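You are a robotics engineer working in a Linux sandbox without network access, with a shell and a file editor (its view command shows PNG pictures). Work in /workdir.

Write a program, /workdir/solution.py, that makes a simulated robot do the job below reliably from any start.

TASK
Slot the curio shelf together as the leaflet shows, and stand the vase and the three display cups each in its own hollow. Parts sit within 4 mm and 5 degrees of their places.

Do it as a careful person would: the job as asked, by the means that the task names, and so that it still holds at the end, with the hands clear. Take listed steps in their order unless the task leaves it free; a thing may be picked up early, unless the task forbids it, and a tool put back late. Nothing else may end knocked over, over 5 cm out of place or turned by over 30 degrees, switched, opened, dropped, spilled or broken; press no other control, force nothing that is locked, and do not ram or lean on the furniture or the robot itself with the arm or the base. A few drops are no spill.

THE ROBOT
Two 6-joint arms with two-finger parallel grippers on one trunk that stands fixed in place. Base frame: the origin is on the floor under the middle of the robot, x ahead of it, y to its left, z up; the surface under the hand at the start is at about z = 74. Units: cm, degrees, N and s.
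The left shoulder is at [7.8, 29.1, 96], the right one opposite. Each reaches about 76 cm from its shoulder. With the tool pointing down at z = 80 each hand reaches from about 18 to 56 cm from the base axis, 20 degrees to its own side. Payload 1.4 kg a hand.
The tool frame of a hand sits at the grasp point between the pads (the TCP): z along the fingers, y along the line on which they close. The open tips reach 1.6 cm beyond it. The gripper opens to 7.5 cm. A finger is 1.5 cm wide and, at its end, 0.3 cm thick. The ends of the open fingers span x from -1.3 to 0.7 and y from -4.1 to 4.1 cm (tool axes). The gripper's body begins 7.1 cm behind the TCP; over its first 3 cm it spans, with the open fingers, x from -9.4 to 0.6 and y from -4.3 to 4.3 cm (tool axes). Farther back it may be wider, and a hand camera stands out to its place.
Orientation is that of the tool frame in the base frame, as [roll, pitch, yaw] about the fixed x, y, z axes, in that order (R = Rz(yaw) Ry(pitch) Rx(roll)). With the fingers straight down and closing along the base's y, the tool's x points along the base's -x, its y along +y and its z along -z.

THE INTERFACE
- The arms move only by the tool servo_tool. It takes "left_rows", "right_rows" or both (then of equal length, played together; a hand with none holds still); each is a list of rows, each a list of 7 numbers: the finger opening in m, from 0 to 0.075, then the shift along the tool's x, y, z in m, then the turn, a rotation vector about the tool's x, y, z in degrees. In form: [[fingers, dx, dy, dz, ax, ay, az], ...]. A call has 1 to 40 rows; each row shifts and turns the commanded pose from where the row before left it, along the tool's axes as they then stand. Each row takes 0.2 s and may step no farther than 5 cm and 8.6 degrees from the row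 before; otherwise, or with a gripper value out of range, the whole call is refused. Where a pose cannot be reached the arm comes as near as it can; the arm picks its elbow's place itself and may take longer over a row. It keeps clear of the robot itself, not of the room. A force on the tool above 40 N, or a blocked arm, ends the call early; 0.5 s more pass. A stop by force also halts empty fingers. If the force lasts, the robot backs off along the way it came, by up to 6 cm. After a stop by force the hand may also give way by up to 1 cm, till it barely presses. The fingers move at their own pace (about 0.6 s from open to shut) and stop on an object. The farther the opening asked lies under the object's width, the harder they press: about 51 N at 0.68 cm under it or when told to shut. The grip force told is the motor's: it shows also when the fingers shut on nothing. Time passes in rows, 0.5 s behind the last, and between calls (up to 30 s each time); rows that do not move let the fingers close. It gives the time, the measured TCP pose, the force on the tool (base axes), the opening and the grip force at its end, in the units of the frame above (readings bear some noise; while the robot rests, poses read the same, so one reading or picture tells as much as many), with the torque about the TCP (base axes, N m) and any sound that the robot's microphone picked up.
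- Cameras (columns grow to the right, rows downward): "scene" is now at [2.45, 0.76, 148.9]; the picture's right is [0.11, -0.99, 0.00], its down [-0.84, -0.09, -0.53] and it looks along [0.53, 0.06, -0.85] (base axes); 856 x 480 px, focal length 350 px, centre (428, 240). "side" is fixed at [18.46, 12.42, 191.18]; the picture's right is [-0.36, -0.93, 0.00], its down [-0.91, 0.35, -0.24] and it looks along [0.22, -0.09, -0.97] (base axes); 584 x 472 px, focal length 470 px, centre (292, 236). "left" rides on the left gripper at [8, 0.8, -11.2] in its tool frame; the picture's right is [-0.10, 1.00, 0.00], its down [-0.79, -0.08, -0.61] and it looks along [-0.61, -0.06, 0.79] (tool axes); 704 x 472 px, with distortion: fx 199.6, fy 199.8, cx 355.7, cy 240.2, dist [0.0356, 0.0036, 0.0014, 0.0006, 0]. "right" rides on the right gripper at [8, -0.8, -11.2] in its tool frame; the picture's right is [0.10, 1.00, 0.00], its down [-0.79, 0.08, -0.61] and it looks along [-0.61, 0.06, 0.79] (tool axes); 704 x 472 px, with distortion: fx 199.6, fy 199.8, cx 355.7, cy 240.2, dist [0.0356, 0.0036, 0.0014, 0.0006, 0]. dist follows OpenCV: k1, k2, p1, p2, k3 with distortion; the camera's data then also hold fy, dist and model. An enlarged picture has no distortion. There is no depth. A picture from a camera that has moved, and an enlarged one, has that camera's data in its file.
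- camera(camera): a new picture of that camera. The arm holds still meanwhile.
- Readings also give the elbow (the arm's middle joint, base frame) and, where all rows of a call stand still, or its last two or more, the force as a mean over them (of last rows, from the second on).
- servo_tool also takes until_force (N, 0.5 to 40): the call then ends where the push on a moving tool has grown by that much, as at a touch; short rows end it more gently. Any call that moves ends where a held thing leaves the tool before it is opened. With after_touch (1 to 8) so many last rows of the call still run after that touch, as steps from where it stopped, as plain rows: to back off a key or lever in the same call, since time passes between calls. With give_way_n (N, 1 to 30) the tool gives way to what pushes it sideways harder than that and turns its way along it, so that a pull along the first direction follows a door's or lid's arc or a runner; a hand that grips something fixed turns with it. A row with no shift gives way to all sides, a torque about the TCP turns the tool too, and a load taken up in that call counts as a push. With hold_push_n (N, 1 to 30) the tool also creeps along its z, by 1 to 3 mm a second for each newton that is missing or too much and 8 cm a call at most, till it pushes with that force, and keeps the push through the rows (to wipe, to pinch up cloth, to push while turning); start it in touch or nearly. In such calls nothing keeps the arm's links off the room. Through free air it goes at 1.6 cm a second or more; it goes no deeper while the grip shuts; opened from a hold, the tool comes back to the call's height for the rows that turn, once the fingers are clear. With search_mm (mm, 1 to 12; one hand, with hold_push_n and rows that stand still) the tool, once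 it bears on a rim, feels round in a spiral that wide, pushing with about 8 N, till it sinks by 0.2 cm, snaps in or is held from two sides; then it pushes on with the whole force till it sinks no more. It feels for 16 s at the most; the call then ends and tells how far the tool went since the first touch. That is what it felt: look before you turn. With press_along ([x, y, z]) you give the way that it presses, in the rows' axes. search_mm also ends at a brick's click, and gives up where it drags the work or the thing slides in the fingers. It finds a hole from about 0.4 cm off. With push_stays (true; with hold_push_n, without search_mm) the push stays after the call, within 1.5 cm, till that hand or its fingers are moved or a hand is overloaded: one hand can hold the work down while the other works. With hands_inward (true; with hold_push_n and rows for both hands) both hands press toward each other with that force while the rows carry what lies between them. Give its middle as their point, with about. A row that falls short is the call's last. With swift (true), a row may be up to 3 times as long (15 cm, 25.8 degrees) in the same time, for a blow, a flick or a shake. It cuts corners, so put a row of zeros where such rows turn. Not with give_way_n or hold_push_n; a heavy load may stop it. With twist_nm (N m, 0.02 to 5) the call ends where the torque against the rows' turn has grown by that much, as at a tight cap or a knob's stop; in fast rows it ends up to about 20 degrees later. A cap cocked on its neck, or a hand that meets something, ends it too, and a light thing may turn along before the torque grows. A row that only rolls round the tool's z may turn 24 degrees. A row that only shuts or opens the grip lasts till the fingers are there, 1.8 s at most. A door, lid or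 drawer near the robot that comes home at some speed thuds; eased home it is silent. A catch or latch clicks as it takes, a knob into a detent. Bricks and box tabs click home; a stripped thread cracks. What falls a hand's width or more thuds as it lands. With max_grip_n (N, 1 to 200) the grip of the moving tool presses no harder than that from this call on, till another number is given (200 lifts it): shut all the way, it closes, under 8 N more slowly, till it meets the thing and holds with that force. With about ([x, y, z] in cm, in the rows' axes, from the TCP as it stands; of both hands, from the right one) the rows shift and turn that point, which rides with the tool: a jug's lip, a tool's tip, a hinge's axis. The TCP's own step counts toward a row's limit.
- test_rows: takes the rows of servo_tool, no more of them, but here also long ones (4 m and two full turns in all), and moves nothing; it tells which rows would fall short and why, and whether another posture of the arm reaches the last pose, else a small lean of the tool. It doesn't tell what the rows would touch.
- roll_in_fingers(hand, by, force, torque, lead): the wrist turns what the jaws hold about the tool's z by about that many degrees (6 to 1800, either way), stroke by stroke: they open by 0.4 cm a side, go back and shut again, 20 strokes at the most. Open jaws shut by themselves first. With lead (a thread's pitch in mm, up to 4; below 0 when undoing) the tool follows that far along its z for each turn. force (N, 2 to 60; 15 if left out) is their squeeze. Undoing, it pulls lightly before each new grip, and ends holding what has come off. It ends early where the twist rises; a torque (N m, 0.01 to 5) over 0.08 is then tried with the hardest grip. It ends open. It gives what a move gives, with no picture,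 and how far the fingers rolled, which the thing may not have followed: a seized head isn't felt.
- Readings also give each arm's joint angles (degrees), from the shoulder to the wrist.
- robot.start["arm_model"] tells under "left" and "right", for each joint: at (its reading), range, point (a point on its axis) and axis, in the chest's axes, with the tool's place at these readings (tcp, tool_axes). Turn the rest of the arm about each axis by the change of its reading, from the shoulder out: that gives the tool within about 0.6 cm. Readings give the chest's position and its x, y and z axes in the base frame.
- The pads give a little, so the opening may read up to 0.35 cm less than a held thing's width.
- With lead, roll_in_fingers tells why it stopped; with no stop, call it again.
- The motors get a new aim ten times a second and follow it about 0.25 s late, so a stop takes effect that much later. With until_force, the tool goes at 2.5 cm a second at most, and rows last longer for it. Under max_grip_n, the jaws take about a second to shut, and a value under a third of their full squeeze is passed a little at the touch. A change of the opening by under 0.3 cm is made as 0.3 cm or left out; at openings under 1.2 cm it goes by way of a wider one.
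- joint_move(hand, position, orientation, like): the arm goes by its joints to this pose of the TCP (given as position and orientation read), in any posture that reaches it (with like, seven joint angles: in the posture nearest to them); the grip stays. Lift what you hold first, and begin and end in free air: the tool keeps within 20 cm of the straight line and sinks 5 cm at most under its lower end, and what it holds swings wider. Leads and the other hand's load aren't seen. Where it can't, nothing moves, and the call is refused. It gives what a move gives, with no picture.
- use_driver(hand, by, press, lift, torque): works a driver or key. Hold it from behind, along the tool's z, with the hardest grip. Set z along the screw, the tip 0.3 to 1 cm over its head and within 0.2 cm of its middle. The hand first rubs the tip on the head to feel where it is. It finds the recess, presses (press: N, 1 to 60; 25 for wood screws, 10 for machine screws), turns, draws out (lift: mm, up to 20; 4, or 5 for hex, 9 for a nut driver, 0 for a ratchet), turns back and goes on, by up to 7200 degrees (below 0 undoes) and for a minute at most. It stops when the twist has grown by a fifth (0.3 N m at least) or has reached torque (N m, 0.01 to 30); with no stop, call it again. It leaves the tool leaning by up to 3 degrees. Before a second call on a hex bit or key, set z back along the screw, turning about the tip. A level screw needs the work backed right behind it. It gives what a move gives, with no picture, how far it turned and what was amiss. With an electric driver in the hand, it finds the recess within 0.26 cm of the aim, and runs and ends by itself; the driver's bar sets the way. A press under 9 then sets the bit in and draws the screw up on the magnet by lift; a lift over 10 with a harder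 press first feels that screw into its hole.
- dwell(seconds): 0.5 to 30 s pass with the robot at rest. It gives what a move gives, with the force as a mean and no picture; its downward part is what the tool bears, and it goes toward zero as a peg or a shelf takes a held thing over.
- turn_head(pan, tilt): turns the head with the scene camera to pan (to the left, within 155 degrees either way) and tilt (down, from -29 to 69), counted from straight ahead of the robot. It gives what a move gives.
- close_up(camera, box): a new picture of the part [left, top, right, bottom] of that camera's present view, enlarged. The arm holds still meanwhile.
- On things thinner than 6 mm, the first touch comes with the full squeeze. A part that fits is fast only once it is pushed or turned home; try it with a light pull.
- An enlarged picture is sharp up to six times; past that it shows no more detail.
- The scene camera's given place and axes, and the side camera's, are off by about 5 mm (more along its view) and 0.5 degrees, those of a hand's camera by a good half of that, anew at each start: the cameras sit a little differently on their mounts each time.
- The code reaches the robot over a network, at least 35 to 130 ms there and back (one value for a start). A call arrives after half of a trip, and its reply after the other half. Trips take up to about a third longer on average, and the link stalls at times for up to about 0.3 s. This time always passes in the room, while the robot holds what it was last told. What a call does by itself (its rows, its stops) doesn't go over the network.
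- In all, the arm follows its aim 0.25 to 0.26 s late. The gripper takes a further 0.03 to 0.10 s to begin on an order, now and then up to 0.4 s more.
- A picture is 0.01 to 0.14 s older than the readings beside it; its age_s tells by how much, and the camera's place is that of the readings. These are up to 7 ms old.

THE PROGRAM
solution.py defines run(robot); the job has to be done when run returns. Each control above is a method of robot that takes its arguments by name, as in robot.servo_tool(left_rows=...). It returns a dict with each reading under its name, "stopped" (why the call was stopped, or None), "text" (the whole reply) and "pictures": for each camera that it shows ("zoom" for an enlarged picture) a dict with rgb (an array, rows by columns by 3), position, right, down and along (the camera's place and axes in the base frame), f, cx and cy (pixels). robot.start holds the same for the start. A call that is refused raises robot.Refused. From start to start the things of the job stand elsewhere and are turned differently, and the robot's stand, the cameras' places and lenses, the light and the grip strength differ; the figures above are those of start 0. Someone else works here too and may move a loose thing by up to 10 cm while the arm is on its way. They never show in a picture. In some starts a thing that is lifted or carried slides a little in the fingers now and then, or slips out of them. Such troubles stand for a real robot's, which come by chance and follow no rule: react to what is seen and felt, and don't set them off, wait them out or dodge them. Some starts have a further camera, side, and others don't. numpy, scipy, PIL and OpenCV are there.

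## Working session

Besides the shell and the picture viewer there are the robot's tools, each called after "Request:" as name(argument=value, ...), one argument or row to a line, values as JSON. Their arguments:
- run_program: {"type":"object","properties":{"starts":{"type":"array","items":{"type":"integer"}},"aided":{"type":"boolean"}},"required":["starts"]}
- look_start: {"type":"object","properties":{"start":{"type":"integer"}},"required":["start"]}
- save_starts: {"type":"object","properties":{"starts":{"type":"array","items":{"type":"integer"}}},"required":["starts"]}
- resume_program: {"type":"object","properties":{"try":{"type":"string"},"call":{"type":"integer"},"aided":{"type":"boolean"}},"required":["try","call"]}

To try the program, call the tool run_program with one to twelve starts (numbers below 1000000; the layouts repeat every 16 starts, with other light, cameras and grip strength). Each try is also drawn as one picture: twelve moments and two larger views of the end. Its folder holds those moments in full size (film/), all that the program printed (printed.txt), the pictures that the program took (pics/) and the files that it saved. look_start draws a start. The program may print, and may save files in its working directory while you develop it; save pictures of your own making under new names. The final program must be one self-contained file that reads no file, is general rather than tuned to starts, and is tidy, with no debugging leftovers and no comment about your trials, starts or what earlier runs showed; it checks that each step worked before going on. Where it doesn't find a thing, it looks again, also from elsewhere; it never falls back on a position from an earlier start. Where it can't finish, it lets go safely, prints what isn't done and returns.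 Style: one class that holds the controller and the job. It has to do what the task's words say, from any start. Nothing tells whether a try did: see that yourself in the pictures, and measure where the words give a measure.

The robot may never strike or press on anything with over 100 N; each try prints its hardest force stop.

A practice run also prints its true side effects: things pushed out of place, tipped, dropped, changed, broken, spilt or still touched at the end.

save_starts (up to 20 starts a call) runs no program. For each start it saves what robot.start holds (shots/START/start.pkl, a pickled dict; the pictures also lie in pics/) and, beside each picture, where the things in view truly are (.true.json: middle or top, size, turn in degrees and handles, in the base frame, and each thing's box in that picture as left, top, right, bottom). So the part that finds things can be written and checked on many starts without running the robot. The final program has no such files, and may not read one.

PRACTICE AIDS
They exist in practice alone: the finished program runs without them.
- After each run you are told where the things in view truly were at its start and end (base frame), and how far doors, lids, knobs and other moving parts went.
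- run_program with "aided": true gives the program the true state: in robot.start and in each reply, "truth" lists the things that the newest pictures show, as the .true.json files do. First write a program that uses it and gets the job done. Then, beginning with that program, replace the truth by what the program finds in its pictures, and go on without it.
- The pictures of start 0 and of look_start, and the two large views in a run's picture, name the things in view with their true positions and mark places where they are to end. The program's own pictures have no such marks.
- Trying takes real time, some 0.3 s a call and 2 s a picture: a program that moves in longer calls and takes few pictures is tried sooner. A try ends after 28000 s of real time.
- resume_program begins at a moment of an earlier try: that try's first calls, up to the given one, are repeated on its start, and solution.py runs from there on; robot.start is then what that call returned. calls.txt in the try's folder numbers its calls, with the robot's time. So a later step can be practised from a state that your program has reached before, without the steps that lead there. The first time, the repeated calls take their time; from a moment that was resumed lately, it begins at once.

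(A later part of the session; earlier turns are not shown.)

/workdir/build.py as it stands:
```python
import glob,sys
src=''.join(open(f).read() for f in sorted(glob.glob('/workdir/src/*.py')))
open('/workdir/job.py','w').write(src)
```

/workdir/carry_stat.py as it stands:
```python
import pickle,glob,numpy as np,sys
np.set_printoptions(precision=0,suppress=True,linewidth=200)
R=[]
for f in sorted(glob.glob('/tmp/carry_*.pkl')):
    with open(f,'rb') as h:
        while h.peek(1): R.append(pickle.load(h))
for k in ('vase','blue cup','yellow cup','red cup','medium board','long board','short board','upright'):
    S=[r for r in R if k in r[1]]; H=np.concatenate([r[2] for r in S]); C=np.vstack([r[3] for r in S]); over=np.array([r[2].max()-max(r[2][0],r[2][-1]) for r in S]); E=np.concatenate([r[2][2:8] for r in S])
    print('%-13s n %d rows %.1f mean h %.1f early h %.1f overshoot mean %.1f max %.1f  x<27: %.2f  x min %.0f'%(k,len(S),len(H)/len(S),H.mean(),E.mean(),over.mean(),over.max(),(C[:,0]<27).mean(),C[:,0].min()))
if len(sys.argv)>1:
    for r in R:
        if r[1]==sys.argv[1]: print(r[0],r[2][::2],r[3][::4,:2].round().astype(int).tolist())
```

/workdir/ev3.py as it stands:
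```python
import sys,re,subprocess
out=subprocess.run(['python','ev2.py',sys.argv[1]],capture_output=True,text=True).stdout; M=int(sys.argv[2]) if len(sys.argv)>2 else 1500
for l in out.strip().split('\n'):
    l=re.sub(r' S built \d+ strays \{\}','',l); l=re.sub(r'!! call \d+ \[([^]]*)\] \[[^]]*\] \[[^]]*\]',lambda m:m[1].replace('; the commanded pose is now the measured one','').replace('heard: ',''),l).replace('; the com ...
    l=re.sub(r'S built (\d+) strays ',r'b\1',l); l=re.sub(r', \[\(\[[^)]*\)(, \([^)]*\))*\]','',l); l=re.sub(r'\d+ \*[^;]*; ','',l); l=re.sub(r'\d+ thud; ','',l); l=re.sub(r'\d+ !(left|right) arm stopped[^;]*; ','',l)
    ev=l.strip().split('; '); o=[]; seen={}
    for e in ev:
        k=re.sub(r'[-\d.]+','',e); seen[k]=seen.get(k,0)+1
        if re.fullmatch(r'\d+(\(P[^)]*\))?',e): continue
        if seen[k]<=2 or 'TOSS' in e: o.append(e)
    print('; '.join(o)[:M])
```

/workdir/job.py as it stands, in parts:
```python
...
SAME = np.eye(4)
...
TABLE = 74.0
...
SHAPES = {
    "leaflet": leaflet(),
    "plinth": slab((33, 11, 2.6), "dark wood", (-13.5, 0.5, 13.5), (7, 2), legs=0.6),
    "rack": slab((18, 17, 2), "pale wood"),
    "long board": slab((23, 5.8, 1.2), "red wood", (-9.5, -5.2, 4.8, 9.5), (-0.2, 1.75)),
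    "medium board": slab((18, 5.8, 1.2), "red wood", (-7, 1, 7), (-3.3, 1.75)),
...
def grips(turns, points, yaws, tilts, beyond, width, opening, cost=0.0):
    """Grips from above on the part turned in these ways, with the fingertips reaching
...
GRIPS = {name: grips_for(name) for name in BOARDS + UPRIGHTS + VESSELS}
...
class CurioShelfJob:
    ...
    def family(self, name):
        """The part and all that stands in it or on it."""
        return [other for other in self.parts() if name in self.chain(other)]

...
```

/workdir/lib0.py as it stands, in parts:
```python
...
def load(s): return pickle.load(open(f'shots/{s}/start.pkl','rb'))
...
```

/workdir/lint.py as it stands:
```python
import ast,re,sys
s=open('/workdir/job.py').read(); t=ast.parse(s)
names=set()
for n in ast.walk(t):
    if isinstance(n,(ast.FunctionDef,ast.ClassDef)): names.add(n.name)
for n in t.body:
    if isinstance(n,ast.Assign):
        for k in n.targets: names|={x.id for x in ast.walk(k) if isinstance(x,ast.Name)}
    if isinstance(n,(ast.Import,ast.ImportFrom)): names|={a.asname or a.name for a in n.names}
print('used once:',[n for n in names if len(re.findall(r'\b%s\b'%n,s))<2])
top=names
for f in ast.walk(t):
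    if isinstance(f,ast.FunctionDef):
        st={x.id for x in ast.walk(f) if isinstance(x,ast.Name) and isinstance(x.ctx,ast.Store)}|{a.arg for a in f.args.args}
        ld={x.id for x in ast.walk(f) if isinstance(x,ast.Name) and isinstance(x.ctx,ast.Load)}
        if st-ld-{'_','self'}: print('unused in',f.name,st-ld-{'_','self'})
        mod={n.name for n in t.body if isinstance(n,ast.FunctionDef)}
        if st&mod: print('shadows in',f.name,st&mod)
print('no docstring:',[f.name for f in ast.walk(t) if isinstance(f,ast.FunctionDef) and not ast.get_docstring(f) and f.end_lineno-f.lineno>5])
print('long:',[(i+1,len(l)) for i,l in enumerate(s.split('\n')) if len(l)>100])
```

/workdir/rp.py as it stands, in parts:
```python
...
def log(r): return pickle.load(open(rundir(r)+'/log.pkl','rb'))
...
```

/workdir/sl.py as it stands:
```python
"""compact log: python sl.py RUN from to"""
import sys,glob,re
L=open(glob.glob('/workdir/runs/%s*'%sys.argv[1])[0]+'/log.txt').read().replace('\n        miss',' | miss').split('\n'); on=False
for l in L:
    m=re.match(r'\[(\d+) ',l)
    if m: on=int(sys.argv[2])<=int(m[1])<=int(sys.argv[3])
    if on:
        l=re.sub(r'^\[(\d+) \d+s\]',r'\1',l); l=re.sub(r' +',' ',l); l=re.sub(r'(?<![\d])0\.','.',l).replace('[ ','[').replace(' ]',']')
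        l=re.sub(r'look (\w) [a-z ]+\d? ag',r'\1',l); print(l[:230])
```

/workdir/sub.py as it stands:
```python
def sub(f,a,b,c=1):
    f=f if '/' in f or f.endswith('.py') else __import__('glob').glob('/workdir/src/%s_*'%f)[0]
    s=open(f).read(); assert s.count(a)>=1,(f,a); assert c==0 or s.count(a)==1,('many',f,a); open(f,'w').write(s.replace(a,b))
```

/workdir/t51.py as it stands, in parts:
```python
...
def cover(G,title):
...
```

```bash
cd /workdir; cat t51.py; python ev3.py 036 700 | head -60
```

```text
from rp import *
import job
from types import SimpleNamespace as NS
j=CurioShelfJob(NS(start=load(0)))
top=SHAPES['vase'].half[2]; mouth,belly=(0,0,top-.3),(0,0,-.7)
def cover(G,title):
    print(title,len(G))
    for y in (20,42):
        row=[]
        for x in (40,50,58,64,70,76):
            ok=[]
            for yaw in range(0,360,20):
                j.put('vase',shift(x,y,TABLE)@turn(Z,yaw+7)@shift(z=2.48)@turn(Y,88)@turn(Z,yaw*1.37))
                ok.append(j.easiest('vase',G) is not None)
            row.append('%d:%s'%(x,''.join('.#'[o] for o in ok)))
        print('  ',y,' '.join(row))
if __name__=='__main__':
    G=GRIPS['vase']; cover(G,'now')
    cover([g for g in G if g.width<3],'mouth')
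    cover(grips([SAME],[belly],range(0,360,10),range(-150,151,20),.7,4.9,6.2,cost=2),'belly fine')
    cover(grips([SAME],[(0,0,top-1.4)],range(0,360,10),(-110,-90,-70,70,90,110),.7,2.1,4.2,cost=2),'neck')
== 144 8; 79(PL u4) TOSS u4 [55.12 15.85 79.92] row 3; 96(PR tall upR) thud; 97 TOSS tall [55.82 -9.98 98.03] row 5; 104 b2{tall: ([63.6, -32.8, 74.6], 0.0)}; 104 !tall is out of reach.; 108 b2{tall: ([63.6, -32.8, 74.6], -0.01)}; 108 !tall is out of reach.; 137(TL medium board) PLACE left medium board on None; 151 !medium board or its place isnt where it should be.; 160(TL medium board) *medium shelf board at [33.4 35.7 74.6] 152.0 was [31.5 29.3 74.6]; 162 !medium board isnt where it was.; 179(HANDOVER medium board) TOSS medium board [38.44 30.1 83.85] row 2; 186 b2{tall: ([63.6, -32.8, 74.5], -0.01), medium board: ([35.6, 35.6, 74.6], 1.0)}; 246(PR medium board) b3{tall: ([63.6, -32.8, 74
== 145 8; 18(PL u4) TOSS u4 [51.17 -10.07 86.96] row 3; 25 b0{u4: ([44.9, -17.2, 78.8], 1.0)} off {u4: [1.1, -0.4, -1.6]}; 113(PR tall upR) TOSS tall [53.27 -17.74 91.36] row 4; 120 S missing [tall] built 2 strays {}; 135(TR tall upR) !tall isnt where it was.; 142 b2{tall: ([61.6, -25.8, 76.9], -0.0)}; 208(HANDOVER medium board) TOSS medium board [36.21 8.7 85.76] row 6; 215 b3{medium board: ([33.2, 11.4, 74.6], 1.0)}; 321(PL vase) TOSS vase [49.91 27.87 94.85] row 2; 328 b5{vase: ([41.7, 25.7, 76.5], 0.0)}; 335(TL vase) stopped in row 12 (left hand): the held thing left the tool; 343 b5{vase: ([41.2, 24.8, 76.5], -0.0)}; 349(TL vase) *bud vase at [41.6 24.3 76.4] 117.0 was [41.3 24.9 76.5];
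== 146 8; 33(PL u5) TOSS u5 [52.96 20.44 79.54] row 7; 221(PL vase) thud; 222 TOSS vase [50.65 32.69 102.24] row 4; 229 b5{vase: ([57.2, 33.9, 76.5], -0.0)}; 250(TR vase) stopped in row 1 (right hand): the held thing left the tool; 250 !right hand has no hold of the vase.; 272(TR vase) !right hand has no hold of the vase.; 437 Not in place: yellow cup, short upright, short upright, short board, red cup
== 147 8; 111(PR tall upR) TOSS tall [53.78 -11.52 83.38] row 4; 144(PL medium board) TOSS medium board [53.68 8.64 83.76] row 7; 154 S missing [u5] built 2 strays {medium board: ([53.3, 8.8, 83.2], 1.0)}; 185(PL u3) *medium shelf board at [52.1 8.4 83.3] -88.0 was [52 9.1 83.2]; 190 TOSS u3 [51.7 17.79 75.98] row 6; 200 S missing [u5] built 3 strays {medium board: ([53.2, 8.7, 83.2], 1.0)}; 207(TL medium board) *uat [51.4 16.6 87.1] 77.0 was [52.3 15.7 87.5]; 209(PL medium board) *uat [51.5 16.3 88.7] 107.0 was [52.3 15.1 88.3]; 238 S missing [u5] built 4 strays {}; 242(TL blue cup) *uat [50.6 19.2 78 ] 92.0 was [51.7 16.2 79.6]; 247(PL blue cup) thud; 248 TOSS blue cup [55.29 17.29 91.01] 
== 148 8; 190(PR medium board) TOSS medium board [61.22 11.74 83.9 ] row 5; 200 S missing [u4] built 2 strays {medium board: ([60.9, 11.9, 83.4], 1.0)}; 222(TR u1) PLACE right u1 on rack; 236 TOSS u1 [44.17 -11.06 79.04] row 6; 246 b2{medium board: ([61.0, 11.9, 83.3], 1.0), u1: ([44.4, -10.6, 79.0], 1.0), u4: ([60.4, 19.7, 79.4], -0.26); 257(TR u1) PLACE right u1 on rack; 290 b2{medium board: ([60.9, 12.0, 83.4], 1.0), u4: ([60.4, 19.7, 79.9], -0.25)} off {u4: [-0.3, 0.8, 0.3]}; 334 b2{medium board: ([61.0, 12.0, 83.3], 1.0), u4: ([60.5, 19.8, 80.0], -0.23)} off {u4: [-0.2, 0.8, 0.4]}; 686 !u1 doesnt get into its place.; 699(TR medium board) *uat [59.8 18.5 82.4] -87.0 was [60.1 19.1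 81.6];
== 149 8; 100(PR tall upR) TOSS tall [57.26 -15.13 98.42] row 7; 107 S missing [tall] built 2 strays {}; 107 !tall is nowhere to be seen.; 127 S missing [tall] built 2 strays {}; 127 !tall is nowhere to be seen.; 173(TR tall upR) PLACE right tall on rack; 196 press 6 in; 201 press 10 in; 208 NOT IN; 208 PLACE right tall on None; 221 !tall or its place isnt where it should be.; 228 b2{tall: ([31.5, -37.6, 76.4], -0.04)}; 228 !tall is out of reach.; 232 b2{tall: ([31.5, -37.6, 76.4], -0.04)}; 232 !tall is out of reach.; 251(HANDOVER medium board) thud; 252 TOSS medium board [39.26 17.46 87.39] row 6; 259 b2{tall: ([31.5, -37.7, 76.3], -0.05), medium board: ([37.7, 23.2, 74.6], 1.0)}; 313(PR me
== 150 8; 18(PL u5) TOSS u5 [49.21 -11.1 90.92] row 2; 25 b0{u5: ([45.1, -16.8, 79.3], 1.0)} off {u5: [0.6, -0.3, -1.1]}; 86(PR u4) TOSS u4 [56.5 7.2 79.91] row 4; 141(TL medium board) stopped in row 7 (left hand): the held thing left the tool; 149 b3{medium board: ([30.5, 24.8, 74.6], 1.0)}; 182(PL medium board) TOSS medium board [55.85 14.04 83.85] row 4; 192 b3{medium board: ([55.6, 14.4, 83.4], 1.0)}; 202(TR medium board) *uat [54.4 26 76.4] 98.0 was [54.5 21.2 79.6]; 231(PR medium board) !medium board doesnt sit right.; 241 b2{medium board: ([55.6, 14.9, 81.8], 0.98), u5: ([54.6, 26.2, 76.5], 0.44)}; 248(TL u5) *medium shelf board at [55.4 14.6 82.6] -81.0 was [55.4 14.8 82 ]; 250 !u5 i
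== 151 8; 19(PR u5) thud; 20 TOSS u5 [51.55 -13.88 91.56] row 5; 27 b0{u5: ([46.3, -18.4, 74.6], -0.0)}; 149(PR tall upR) TOSS tall [60.03 -14.7 84.01] row 2; 209(TL blue cup) *display cup at [39.2 23 75.5] -151.0 was [38.8 23.6 75.5]; 249(PL vase) thud; 250 TOSS vase [51.16 24.38 102.3 ] row 4; 257 b5{vase: ([61.2, 17.7, 76.5], 0.0)}; 257 !vase is out of reach.; 261 b5{vase: ([61.2, 17.7, 76.6], 0.03)}; 261 !vase is out of reach.; 325(PR u2) b6{vase: ([61.0, 17.7, 76.6], 0.03)}; 355(PL long board) TOSS long board [51.64 -4.08 94.45] row 5; 362 b6{vase: ([61.0, 17.7, 76.7], 0.03), long board: ([56.4, -7.4, 77.8], -1.0)}; 364(TR long board) TURNED OVER long board [right camera] [-1 -1 1.] up 
== 153 8; 256(PL vase) TOSS vase [50.83 10.02 88.59] row 5; 263 b5{vase: ([49.6, 21.1, 78.8], 1.0)}; 362(TL long board) stopped in row 10 (left hand): the held thing left the tool; 370 b7{long board: ([48.8, -2.2, 74.6], 1.0)}; 400(PR long board) TOSS long board [52.05 2.9 95.41] row 3; 407 TURNED OVER long board [scene] [-1 -1 1.] up -0.99; 407 b7{long board: ([48.7, 4.4, 75.6], -0.99)}; 465 Not in place: yellow cup, short upright, short upright, short board, red cup
== 155 8; 145(TL long board) PLACE left long board on None; 212(PL blue cup) thud; 213 TOSS blue cup [47.71 23.97 92.63] row 4; 220 b4{blue cup: ([43.1, 24.7, 75.5], 1.0)}; 266(PL vase) thud; 267 TOSS vase [60.48 29.45 94.08] row 6; 274 b5{vase: ([71.1, 43.8, 76.6], 0.04)}; 274 !vase is out of reach.; 278 b5{vase: ([71.1, 43.8, 76.6], 0.04)}; 278 !vase is out of reach.; 336(PL u2) b6{vase: ([71.1, 43.7, 76.7], 0.04)}; 354(HANDOVER long board) TOSS long board [42.98 -2.66 93.4 ] row 3; 361 b6{vase: ([71.0, 43.7, 76.7], 0.04), long board: ([42.3, -1.8, 74.6], 1.0)}; 422(PR long board) b7{vase: ([71.0, 43.8, 76.8], 0.04)};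 426 Not in place: vase, yellow cup, short upright, short upright, short 
== 157 8; 77(PL u4) TOSS u4 [60.08 11.65 79.55] row 5; 170(PR medium board) TOSS medium board [60.22 18.4 83.87] row 4; 180 b3{medium board: ([60.4, 18.7, 83.1], 1.0)}; 189(TR medium board) *uat [59.8 29.7 76.3] 89.0 was [60 24.8 79.6]; 218(PR medium board) !medium board doesnt sit right.; 228 b2{medium board: ([60.4, 19.2, 81.8], 0.98), u5: ([60.1, 30.6, 76.4], -0.43)}; 228 !u5 is out of reach.; 232 b2{medium board: ([60.4, 19.2, 81.8], 0.98), u5: ([60.1, 30.6, 76.4], -0.43)}; 232 !u5 is out of reach.; 254(TL vase) *bud vase at [40.1 43.4 78.8] -45.0 was [48.1 48.1 78.8]; 256 !vase isnt where it was.; 270(TL vase) stopped in row 8 (left hand): the held thing left the tool; 278 b2{medium boa
== 158 8; 161(TR medium board) PLACE right medium board on None; 190(TL medium board) PLACE left medium board on None; 191 TOSS medium board [33.53 5.11 89 ] row 7; 198 b3{medium board: ([34.7, -3.7, 76.6], -0.32)} off {medium board: [2.1, -0.4, -1.5]}; 215(TL medium board) TURNED OVER medium board [left camera, scene] [1 -1 -1.] up -0.80; 215 !medium board is the other way round.; 224 off {medium board: [1.5, -0.7, 0.2]}; 327(PL vase) *display cup at [39.7 55.2 75.7] 131.0 was [40.3 50.7 75.5]; 328 TOSS vase [47.16 33.57 97.77] row 6; 335 b5{vase: ([41.0, 49.6, 76.5], -0.0), yellow cup: ([39.5, 55.7, 76.2], -0.66)}; 399(PR vase) b6{yellow cup: ([39.3, 55.7, 76.3], -0.67)} off {yellow cup: [
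```

```bash
cd /workdir; python - <<'E'
from sub import sub
sub('g','''            height = (load[..., 2].max(-1, initial=TABLE) - TABLE).mean(-1) / 16
            return length * (1 + crowding) * (1 + height ** 2) + 1000 * (gaps < 0).sum(-1)
''','''            if "vase" in self.family(side):
                crowding += (((load[..., 2].max(-1) - TABLE) / 16) ** 4).mean(-1)
            return length * (1 + crowding) + 500 * (gaps < 0).sum(-1)
''')
sub('g','''keeps well clear of things
        and keeps the load low."""
''','''keeps well clear of things.
        The vase is also kept low, since it rolls far if it falls."""
''')
E
cat > t52.py <<'E'
from t51 import *
top=SHAPES['vase'].half[2]
M=[g for g in GRIPS['vase'] if g.width<3]
for t,G in [('a',grips([SAME],[belly],range(0,360,20),range(-150,151,20),.7,4.9,6.2,cost=2)),
            ('b',grips([SAME],[belly],range(0,360,15),[-150,-130,-110,-90,-70,-50,50,70,90,110,130,150],.7,4.9,6.2,cost=2))]:
    cover(M+G,t)
E
python build.py; time python t52.py; python sl.py 036_start146 229 300 | cut -c1-260
```

```text
a 684
   20 40:################## 50:################## 58:################## 64:################## 70:###.############## 76:.....#.....##.....
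   42 40:################## 50:################## 58:################## 64:################## 70:#######.######..## 76:..#...#.....#.....
b 684
   20 40:################## 50:################## 58:################## 64:################## 70:################## 76:.....#.....##.....
   42 40:################## 50:################## 58:################## 64:################## 70:##############.### 76:......#.....#.....
229 SURVEY 8s missing [] built 5 strays {'vase': ([57.2, 33.9, 76.5], -.0, [([58.4, 33.6, 76.5], 88)])} off {}
229 TAKE left vase w 4.9 at [-.46 . -1.19] q [-4. 58. 67. 37. 92. 9.]
231 l .86/.84 hand [.04 -.12 .05] .3° part [-.07 .03 .19] 1.0°
233 l .81/.74 hand [-.06 -.01 .03] .0° part [-.06 -.03 .07] .4°
235 l .84/.81 hand [.04 .04 .02] .1° part [.02 -.01 -.05] .1°
236 width 4.75 20.3
238 l .75/.73 hand [-.15 -.12 -.26] .7° part [-.01 .02 .06] .3°
238 HANDOVER vase [36.59 10. 102.36] cost 5.5
241 l .71/.78 hand [-.01 -.05 -.03] .5° part [.01 .02 -.] .2°
241 TAKE right vase w 2.6 at [.72 -. 4.74] q [35. 6. 135. -59. 35. -28.]
244 r .68/.81 hand [-.73 .4 .31] .8° part [-.05 -.01 .04] 1.1° err [.22 .07 -.08]
247 r .69/.82 hand [-.01 -.03 .03] .0° part [-.06 -.02 .01] .1° err [.24 -.01 .01]
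250 r .70/.83 hand [-.06 -.03 .02] .1° part [-.03 .02 -.] .2° err [.17 .06 -.01]
 !! call 251 ['stopped in row 1 (right hand): the held thing left the tool; the commanded pose is now the measured one'] [10.3, -9.5, .0, 126.6, 20.0, 28.2, -73.6] [34.6, 7.1, .0, 136.3, -61.2, 35.7, -26.8]
Setback: the right hand has no hold of the vase.
261 SURVEY 1s missing [] built 5 strays {} off {}
261 HANDOVER vase [36.59 10. 102.36] cost 5.4
263 l .71/.76 hand [.03 -.13 .12] .5° part [.01 .01 1.25] 3.8°
263 TAKE right vase w 2.6 at [.72 -. 4.74] q [32. 9. 139. -71. 31. -26.]
266 r .69/.84 hand [-.65 .35 .29] .5° part [-.05 -.05 .03] .5° err [.18 .05 .01]
269 r .72/.84 hand [-.06 .08 .09] .7° part [-.04 -. .] .1° err [.2 -.04 .09]
272 r .74/.85 hand [-.09 -.07 .05] .1° part [-.01 .02 -.03] .2° err [.22 -.01 .07]
Setback: the right hand has no hold of the vase.
282 SURVEY 1s missing [] built 5 strays {} off {}
282 HANDOVER vase [40.42 2.5 92.59] cost 4.9
284 l .57/.74 hand [.1 .01 -.01] .2° part [.04 .01 .22] 4.0°
284 TAKE right vase w 2.6 at [.66 -. 4.86] q [25. 7. 139. -38. 37. -34.]
287 r .75/.87 hand [-.11 .26 .06] .2° part [.01 .01 .01] .3° err [.21 .14 -.01]
290 r .75/.87 hand [-.02 .01 .03] .1° part [-.03 .01 .01] .1° err [.23 .19 .02]
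293 r .71/.86 hand [-.01 .05 -.05] .3° part [-. -.02 .] .1° err [.22 .13 .01]
294 width 2.52 19.5
298 r .63/.74 hand [.01 -.03 -.01] .0° part [.03 .02 .03] .2°
298 PLACE right vase on plinth
real	0m6.059s
user	0m6.802s
sys	0m0.086s
```

```bash
cd /workdir; python - <<'E'
from rp import *
L=log('036_start146')
for e in L:
    if 249<=e.get('n',0)<=254 or 271<=e.get('n',0)<=276 or 292<=e.get('n',0)<=295:
        print({k:(v if not hasattr(v,'__len__') or len(str(v))<120 else '...') for k,v in e.items()})
E
grep -n -E "^(250|251|252|253|273|274|294) " runs/036_start146/calls.txt | cut -c1-300; ls runs/036_start146/ runs/036_start146/pics | head -30
```

```text
{'n': 250, 'state': '...', 'pics': [(249, 'right camera'), (250, 'scene')], 'args': ('right', 'vase'), 'kw': {}, 'truth': '...', 'after': '...'}
{'n': 272, 'state': '...', 'pics': [(271, 'right camera'), (272, 'scene')], 'args': ('right', 'vase'), 'kw': {}, 'truth': '...', 'after': '...'}
{'n': 293, 'state': '...', 'pics': [(292, 'right camera'), (293, 'scene')], 'args': ('right', 'vase'), 'kw': {}, 'truth': '...', 'after': '...'}
250:250 516.5 s close_up
251:251 520.6 s servo_tool
252:252 521.5 s servo_tool
253:253 522.9 s servo_tool
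273:273 572.0 s servo_tool
274:274 573.4 s servo_tool
294:294 621.0 s servo_tool
runs/036_start146/:
calls.txt
film
film.png
log.pkl
log.txt
pics
printed.txt
solution.py

runs/036_start146/pics:
000_left.json
000_left.png
000_right.json
000_right.png
000_scene.json
000_scene.png
000_side.json
000_side.png
005_scene.json
005_scene.png
006_zoom.json
006_zoom.png
007_zoom.json
007_zoom.png
008_zoom.json
008_zoom.png
009_zoom.json
009_zoom.png
012_zoom.json
```

```bash
cd /workdir; python rp.py 036_start146 250 272 293 2>&1 | tail -5; cat rp.py | head -60
```

```text
"""replay: python rp.py RUN [call numbers] -> overlays in v/a.png (before=red, after=green)"""
import sys,glob,pickle,cv2,numpy as np
import os
if not os.environ.get("NOBUILD"): exec(open("/workdir/build.py").read())
from job import *; from lib0 import load,pic; from mont import mont; from types import SimpleNamespace as NS
np.set_printoptions(precision=2,suppress=True,linewidth=200)
def rundir(r): return glob.glob('/workdir/runs/%s*'%r)[0]
def log(r): return pickle.load(open(rundir(r)+'/log.pkl','rb'))
def restore(r,e):
    import copy
    j=CurioShelfJob(NS(start=load(0))); vars(j).update(copy.deepcopy(e['state']))
    calls=[int(l.split()[0]) for l in open(rundir(r)+'/calls.txt') if 'close_up' in l]; fs=sorted(glob.glob(rundir(r)+'/pics/*_zoom.png'),key=lambda f:int(f.split('/')[-1].split('_')[0]))
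    return j,[make_view(c,pic(fs[calls.index(n)][:-4])) for n,c in e.get('pics',[])]
def overlay(j,view,z=1,g=.7,im=None,col=(0,255,0)):
    if im is None:
        im=np.ascontiguousarray((255*(view.rgb/255.)**g).astype(np.uint8)[:,:,::-1])
        if z!=1: im=cv2.resize(im,None,fx=z,fy=z,interpolation=cv2.INTER_CUBIC)
    for n,(P,D) in j.visible_edges(view,j.parts()).items():
        for u in j.spots(view,carry(j.pose(n),P)):
            u=(u+.5)*z-.5; cv2.circle(im,(int(u[0]*16),int(u[1]*16)),12,col,-1,cv2.LINE_AA,4)
    return im
if __name__=='__main__':
    r=sys.argv[1]; ims=[]
    for e in log(r):
        if 'pics' in e and str(e['n']) in sys.argv[2:]:
            j,views=restore(r,e); j.local=e['after']
            for v in views:
                im=overlay(j,v); im=im if v.camera=='scene' else np.ascontiguousarray(im[::-1,::-1]); cv2.putText(im,str(e['n']),(5,20),0,.7,(0,255,255),2); ims.append(im)
    mont(ims,'/workdir/v/a.png',cols=2,g=1)
```

View /workdir/v/a.png

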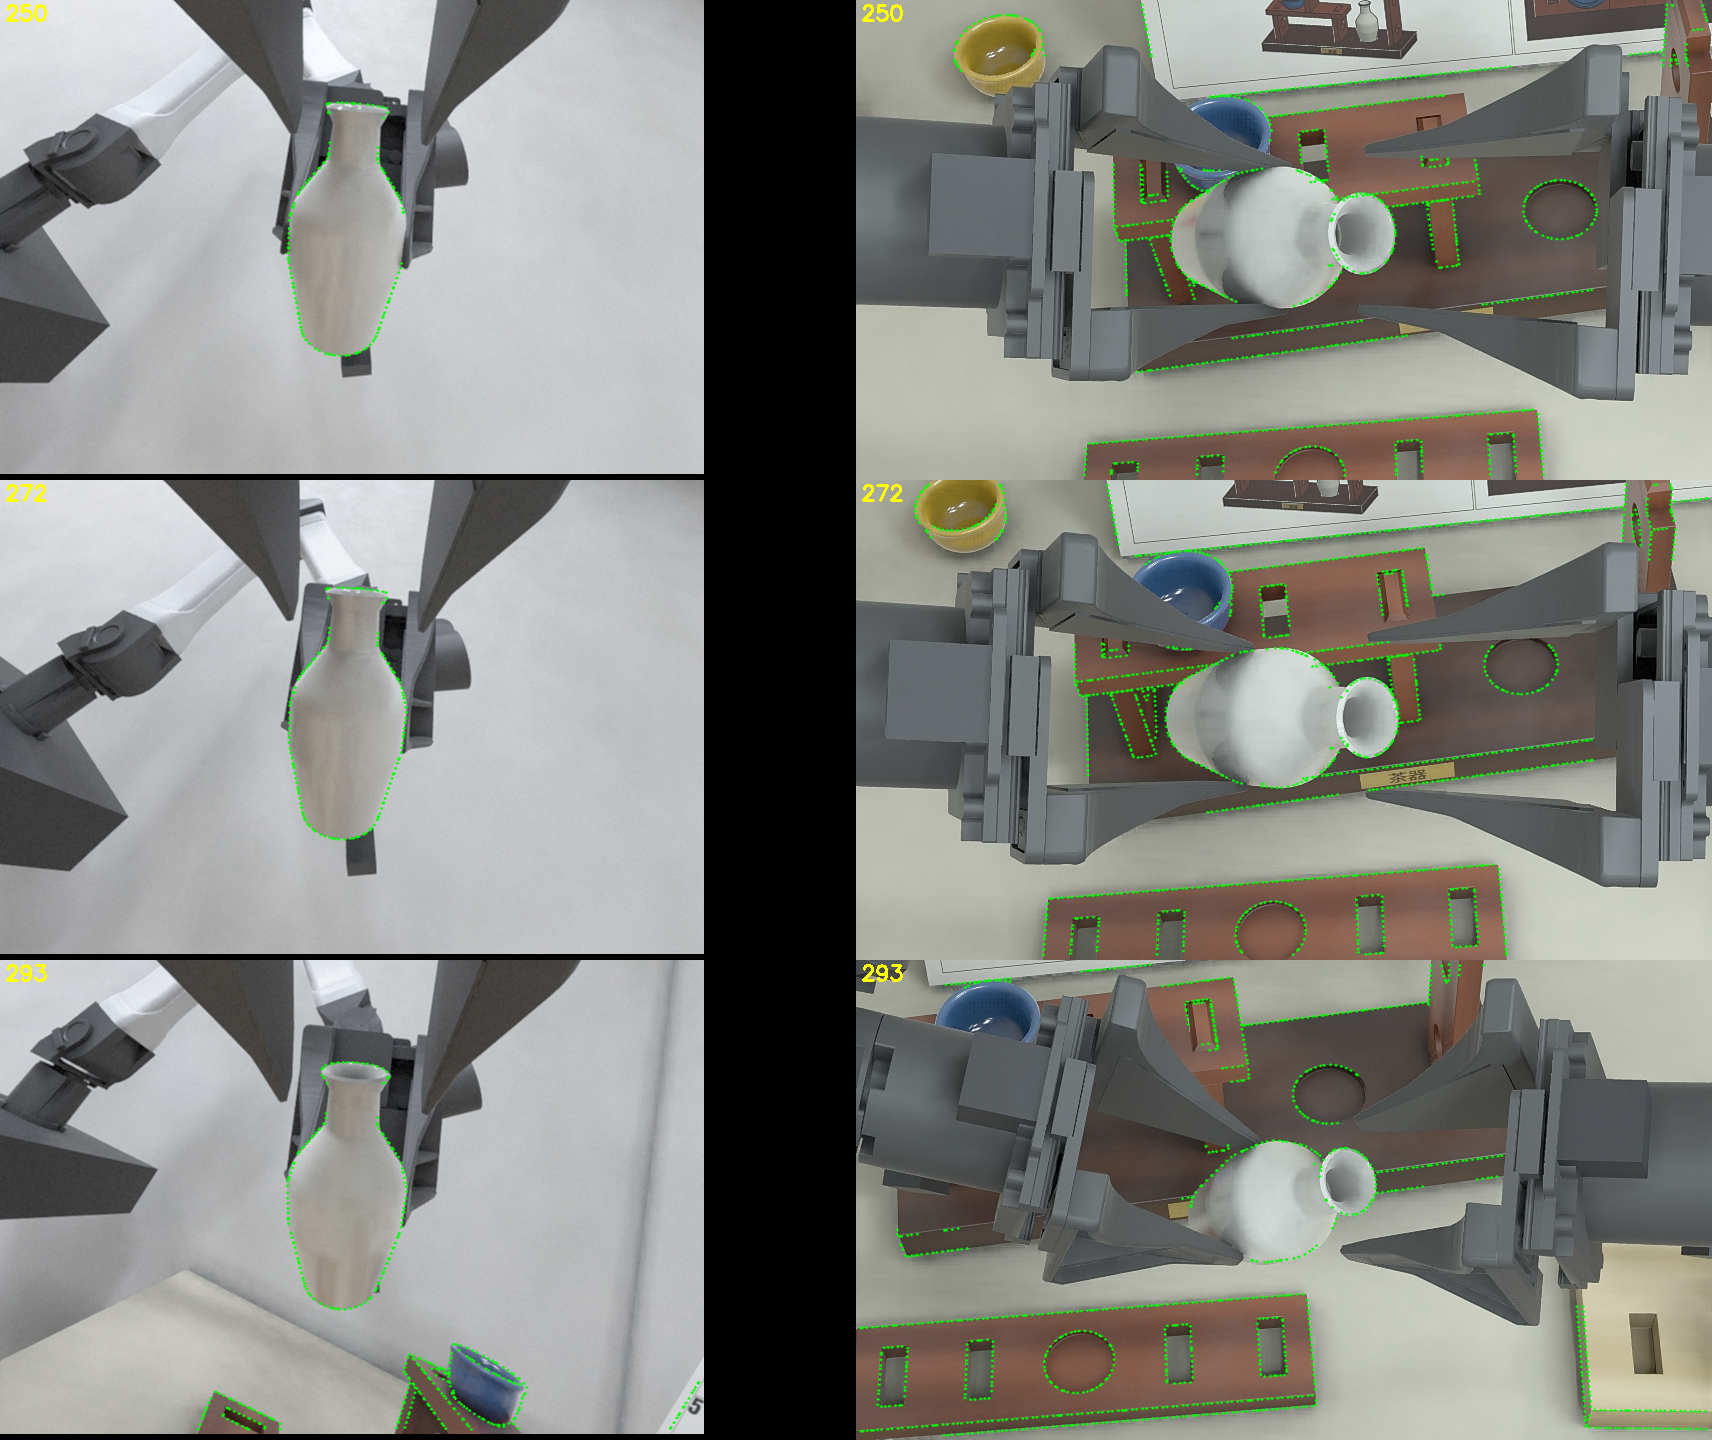

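```bash
cd /workdir; python - <<'E'
from sub import sub
sub('b','''        mouth, belly = (0, 0, top - 0.3), (0, 0, -0.7)
        return (grips([SAME], [mouth], range(0, 360, 10), range(-20, 81, 10), 0.9, 2.6, 5)
                + grips([SAME], [belly], range(0, 360, 30), (-110, -90, -70, 90, 110), 1, 4.9, 7,
                        cost=2))
''','''        mouth, belly, around = [(0, 0, top - 0.3)], [(0, 0, -0.7)], range(0, 360, 10)
        sideways = [*range(-150, -49, 20), *range(50, 151, 20)]
        return (grips([SAME], mouth, around, range(-20, 51, 10), 0.9, 2.6, 5)
                + grips([SAME], mouth, around, (60, 70, 80), 1.4, 2.6, 5)
                + grips([SAME], belly, range(0, 360, 15), sideways, 1, 4.9, 6.6, cost=2))
''')
E
cat > t52.py <<'E'
from t51 import *
cover(GRIPS['vase'],'now')
E
python build.py; time python t52.py; grep -h "TAKE.*vase" runs/03[14]_*/log.txt | cut -c1-100 | head -30
```

```text
now 684
   20 40:################## 50:################## 58:################## 64:################## 70:##.#.#####.##..### 76:..................
   42 40:################## 50:################## 58:################## 64:################## 70:###...######.#.### 76:..................
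[219 448s] TAKE left vase w 2.6 at [-0.65 -0.12  4.86] q [-13.  51.  70.  18.  86.  -1.]
[239 486s] TAKE left vase w 2.6 at [-0.62  0.36  4.74] q [-11.  23. 122.  -4.  55. -29.]
[250 510s] TAKE left vase w 2.6 at [-0.46 -0.55  4.74] q [ 15.  15. 131.   9. 132.  58.]
[219 433s] TAKE left vase w 2.6 at [-0.62  0.36  4.74] q [-16.  20. 128.  -4.  55. -33.]
[205 404s] TAKE left vase w 2.6 at [-0.72  0.    4.74] q [-10.  56.  66.   5.  84.  -3.]
[224 444s] TAKE left vase w 2.6 at [-0.24 -0.67  4.74] q [ -2.   9. 139.  15. 137.  67.]
[264 524s] TAKE right vase w 2.6 at [-0.26 -0.7   4.61] q [ 35.  47.  79.   5. 119.  25.]
[215 410s] TAKE left vase w 2.6 at [-0.75  0.    4.61] q [-1. 58. 71. -9. 91.  0.]
[242 490s] TAKE left vase w 2.6 at [-0.51 -0.3   4.97] q [-32.  21. 116.  11.  87.  -4.]
[333 648s] TAKE left vase w 4.9 at [-0.46  0.   -1.19] q [-11.  49.  82.  38.  69. -67.]
[344 681s] TAKE right vase w 2.6 at [ 0.65 -0.37  4.61] q [ 35.   6. 136. -54.  55.  15.]
[209 410s] TAKE left vase w 2.6 at [-0.71 -0.12  4.74] q [-9. 49. 80.  3. 91.  2.]
[234 479s] TAKE left vase w 2.6 at [-0.59  0.    4.97] q [-6. 32. 99. 23. 85. -6.]
[239 475s] TAKE left vase w 2.6 at [-0.36 -0.62  4.74] q [-12.  24. 119.  -6. 128.  35.]
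[239 487s] TAKE left vase w 2.6 at [-0.25 -0.44  5.06] q [-21.   0. 137.  26. 102.  35.]
[219 435s] TAKE left vase w 2.6 at [-0.65 -0.12  4.86] q [-12.  30. 106.   3.  88.  -4.]
real	0m3.480s
user	0m3.597s
sys	0m0.076s
```

```bash
cd /workdir; python - <<'E'
from sub import sub
sub('b','''        return (grips([SAME], mouth, around, range(-20, 51, 10), 0.9, 2.6, 5)
                + grips([SAME], mouth, around, (60, 70, 80), 1.4, 2.6, 5)
                + grips([SAME], belly, range(0, 360, 15), sideways, 1, 4.9, 6.6, cost=2))
''','''        return (grips([SAME], mouth, around, (50, 60, 70, 80), 1.3, 2.6, 5)
                + grips([SAME], mouth, around, range(-20, 81, 10), 0.9, 2.6, 5, cost=1)
                + grips([SAME], belly, range(0, 360, 15), sideways, 1, 4.9, 6.6, cost=2))
''')
E
python lint.py; rm -f /tmp/carry_*.pkl; time OMP_NUM_THREADS=1 python dry.py -v -m carry.C > v/dry_b.txt; python carry_stat.py | head -1; sed "s/'line_up', 'move', 'play'//g; s/ w[0-9]*\/[0-9]*//g" v/dry_b.txt | cut -c1-200
```

```text
used once: ['__init__']
no docstring: ['__init__', 'cost']
long: []
vase          n 16 rows 25.2 mean h 8.7 early h 8.2 overshoot mean 4.3 max 9.6  x<27: 0.00  x min 29
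0 built 13 calls 221 cpu 47s {'gap': ((0.4), 142, 2, 'yellow cup', '12/16', [53.4, 10.3, 91.6], []), 'cargo': ((1.7), 127, 'long board', '3/16', [])}
   TL:u5/1.2 TL:u4/1.2 TR:tall/1.2 TL:medium/5.8 TR:medium/1.2 TL:blue TL:vase TL:u3/1.2 TL:long/5.8 TR:long/1.2 TL:yellow TR:u1/1.2 TL:u1/1.2 TR:u2/1.2 TL:short/5.8 TR:short/1.2 TL:red 
1 built 13 calls 238 cpu 53s {'gap': ((0.3), 150, 3, 'yellow cup', '12/16', [57.5, 3.3, 91.5], []), 'cargo': ((1.4), 110, 'short upright 1', '27/40', [])}
   TL:u4/1.2 TR:u2/1.2 TR:tall/1.2 TL:medium/5.8 TR:medium/1.2 TL:blue TL:vase TR:u1/1.2 TL:u1/1.2 TL:long/5.8 TR:long/1.2 TL:yellow TR:u3/1.2 TL:u3/1.2 TR:u5/1.2 TL:u5/1.2 TL:short/5.8 TR:short/1.2 T
2 built 13 calls 203 cpu 37s {'gap': ((0.3), 133, 2, 'yellow cup', '12/16', [56.5, 0.5, 91.5], []), 'cargo': ((1.7), 96, 'short upright 3', '0/16', [])}
   TL:u5/1.2 TR:u4/1.2 TR:tall/1.2 TL:medium/5.8 TL:blue TL:vase TL:u3/5.8 TR:long/5.8 TL:long/1.2 TL:yellow TR:u2/1.2 TR:u1/1.2 TL:short/5.8 TR:short/1.2 TL:red 
3 built 13 calls 208 cpu 39s {'gap': ((-0.1), 159, 38, 'short upright 5', '5/18', [18.7, -28.6, 89.5], ['approach', 'move', 'play']), 'cargo': ((1.7), 120, 'long board', '3/16', [])}
   TL:u1/1.2 TR:u2/1.2 TR:tall/1.2 TL:medium/5.8 TL:blue TL:vase TR:u4/1.2 TR:long/5.8 TL:long/1.2 TL:yellow TL:u3/5.8 TR:u5/1.2 TL:short/5.8 TR:short/1.2 TL:red 
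4 built 13 calls 226 cpu 42s {'gap': ((0.1), 206, 5, 'short board', '12/16', [56.6, 25.9, 97.5], []), 'cargo': ((1.4), 112, 'short upright 3', '0/16', [])}
   TL:u5/1.2 TL:u4/1.2 TR:tall/1.2 TL:tall/1.2 TL:medium/5.8 TR:medium/1.2 TL:blue TL:vase TL:u3/1.2 TL:long/5.8 TR:long/1.2 TL:yellow TL:u2/1.2 TR:u1/1.2 TL:u1/1.2 TR:short/5.8 TL:short/1.2 TL:red 
5 built 13 calls 212 cpu 37s {'gap': ((0.3), 142, 3, 'yellow cup', '12/16', [59.0, 4.3, 91.5], []), 'cargo': ((1.4), 105, 'short upright 3', '0/16', [])}
   TL:u5/1.2 TR:u4/1.2 TR:tall/1.2 TL:medium/5.8 TR:medium/1.2 TL:blue TL:vase TR:u3/1.2 TL:long/5.8 TR:long/1.2 TL:yellow TR:u2/1.2 TR:u1/1.2 TL:short/5.8 TR:short/1.2 TL:red 
6 built 13 calls 204 cpu 36s {'gap': ((0.3), 134, 2, 'yellow cup', '12/16', [55.9, 2.6, 91.5], []), 'cargo': ((1.6), 119, 'long board', '3/16', [])}
   TL:u5/1.2 TR:u4/1.2 TR:tall/1.2 TL:medium/5.8 TL:blue TL:vase TL:u3/5.8 TL:long/5.8 TR:long/1.2 TL:yellow TR:u2/1.2 TR:u1/1.2 TL:short/5.8 TR:short/1.2 TL:red 
7 built 13 calls 203 cpu 35s {'gap': ((0.4), 70, 2, 'blue cup', '12/16', [53.1, 5.1, 84.4], []), 'cargo': ((1.4), 96, 'short upright 3', '0/16', [])}
   TR:u1/1.2 TR:u2/1.2 TR:tall/1.2 TL:medium/5.8 TL:blue TL:vase TR:u3/1.2 TR:long/5.8 TL:long/1.2 TL:yellow TR:u4/1.2 TR:u5/1.2 TL:short/5.8 TR:short/1.2 TL:red 
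8 built 13 calls 228 cpu 46s {'gap': ((0.4), 149, 2, 'yellow cup', '12/16', [53.6, 7.6, 91.5], []), 'cargo': ((1.5), 110, 'short upright 1', '27/40', [])}
   TL:u4/1.2 TL:u5/1.2 TR:tall/1.2 TL:medium/5.8 TR:medium/1.2 TL:blue TL:vase TR:u1/1.2 TL:u1/1.2 TL:long/5.8 TR:long/1.2 TL:yellow TR:u3/1.2 TL:u3/1.2 TR:u2/1.2 TL:short/5.8 TR:short/1.2 TL:red 
9 built 13 calls 233 cpu 44s {'gap': ((0.1), 223, 38, 'red cup', '12/16', [56.6, 30.9, 75.6], ['approach', 'glide', 'play']), 'cargo': ((1.5), 116, 'short upright 3', '27/40', [])}
   TR:u5/1.2 TL:u5/1.2 TR:u4/1.2 TR:tall/1.2 TL:medium/5.8 TR:medium/1.2 TL:blue TL:vase TR:u3/1.2 TL:u3/1.2 TL:long/5.8 TR:long/1.2 TL:yellow TR:u2/1.2 TR:u1/1.2 TL:u1/1.2 TL:short/5.8 TR:short/1.2 T
10 built 13 calls 205 cpu 36s {'gap': ((0.3), 135, 2, 'yellow cup', '12/16', [55.2, 0.0, 91.5], []), 'cargo': ((1.4), 97, 'short upright 1', '0/16', [])}
   TL:u5/5.8 TR:u4/1.2 TR:tall/1.2 TL:medium/5.8 TL:blue TL:vase TR:u1/1.2 TR:long/5.8 TL:long/1.2 TL:yellow TR:u3/1.2 TR:u2/1.2 TL:short/5.8 TR:short/1.2 TL:red 
11 built 13 calls 217 cpu 44s {'gap': ((0.1), 54, 2, 'long board', '12/16', [40.5, 14.4, 74.2], []), 'cargo': ((1.6), 54, 'long board', '1/16', [])}
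   TL:u1/1.2 TR:u3/1.2 TR:tall/1.2 TL:long/1.35 aside(None) TL:medium/5.8 TL:blue TL:vase TL:u2/1.2 TL:long/5.8 TR:long/1.2 TL:yellow TR:u5/1.2 TR:u4/1.2 TL:short/5.8 TR:short/1.2 TL:red 
12 built 13 calls 225 cpu 42s {'gap': ((0.0), 53, 1, 'medium board', '12/16', [35.3, 22.7, 74.2], []), 'cargo': ((1.3), 91, 'vase', '16/32', [])}
   TR:u4/1.2 TR:u1/1.2 TR:tall/1.2 w- TL:medium/5.8 aside(None) TL:medium/5.8 TL:blue TL:vase TR:u3/1.2 TL:long/5.8 TR:long/1.2 TL:yellow TR:u2/1.2 TL:u5/5.8 DRAWr TL:short/5.8 TR:short/1.2 TL:red 
13 built 13 calls 212 cpu 45s {'gap': ((0.3), 142, 3, 'yellow cup', '12/16', [60.3, 9.7, 91.5], []), 'cargo': ((0.6), 171, 'short upright 1', '2/15', ['sink', 'sink', 'play'])}
   TL:u5/1.2 TL:u4/1.2 TR:tall/1.2 TL:medium/5.8 TR:medium/1.2 TL:blue TL:vase TL:u3/1.2 TL:long/5.8 TR:long/1.2 TL:yellow TL:u2/1.2 TR:u1/1.2 TL:short/5.8 TR:short/1.2 TL:red 
14 built 13 calls 213 cpu 46s {'gap': ((-0.0), 53, 2, 'medium board', '12/16', [33.0, 9.9, 74.1], []), 'cargo': ((1.7), 108, 'short upright 3', '0/16', [])}
   TR:u5/1.2 TR:u4/1.2 TR:tall/1.2 w- TL:medium/5.8 aside(None) TL:medium/5.8 TL:blue TL:vase TR:u3/1.2 TL:long/5.8 TL:yellow TR:u2/1.2 TL:u1/1.2 TL:short/5.8 TR:short/1.2 TL:red 
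15 built 13 calls 198 cpu 37s {'gap': ((0.4), 127, 3, 'yellow cup', '12/16', [53.2, 6.1, 91.6], []), 'cargo': ((0.2), 189, 'red cup', '0/15', ['pick', 'glide', 'play'])}
   TL:u5/1.2 TR:u4/1.2 TR:tall/1.2 TL:medium/5.8 TL:blue TL:vase TR:u3/1.2 TL:long/5.8 TL:yellow TR:u2/1.2 TR:u1/1.2 TL:short/5.8 TR:short/1.2 TL:red 
real	5m34.584s
user	10m45.169s
sys	0m4.637s
```

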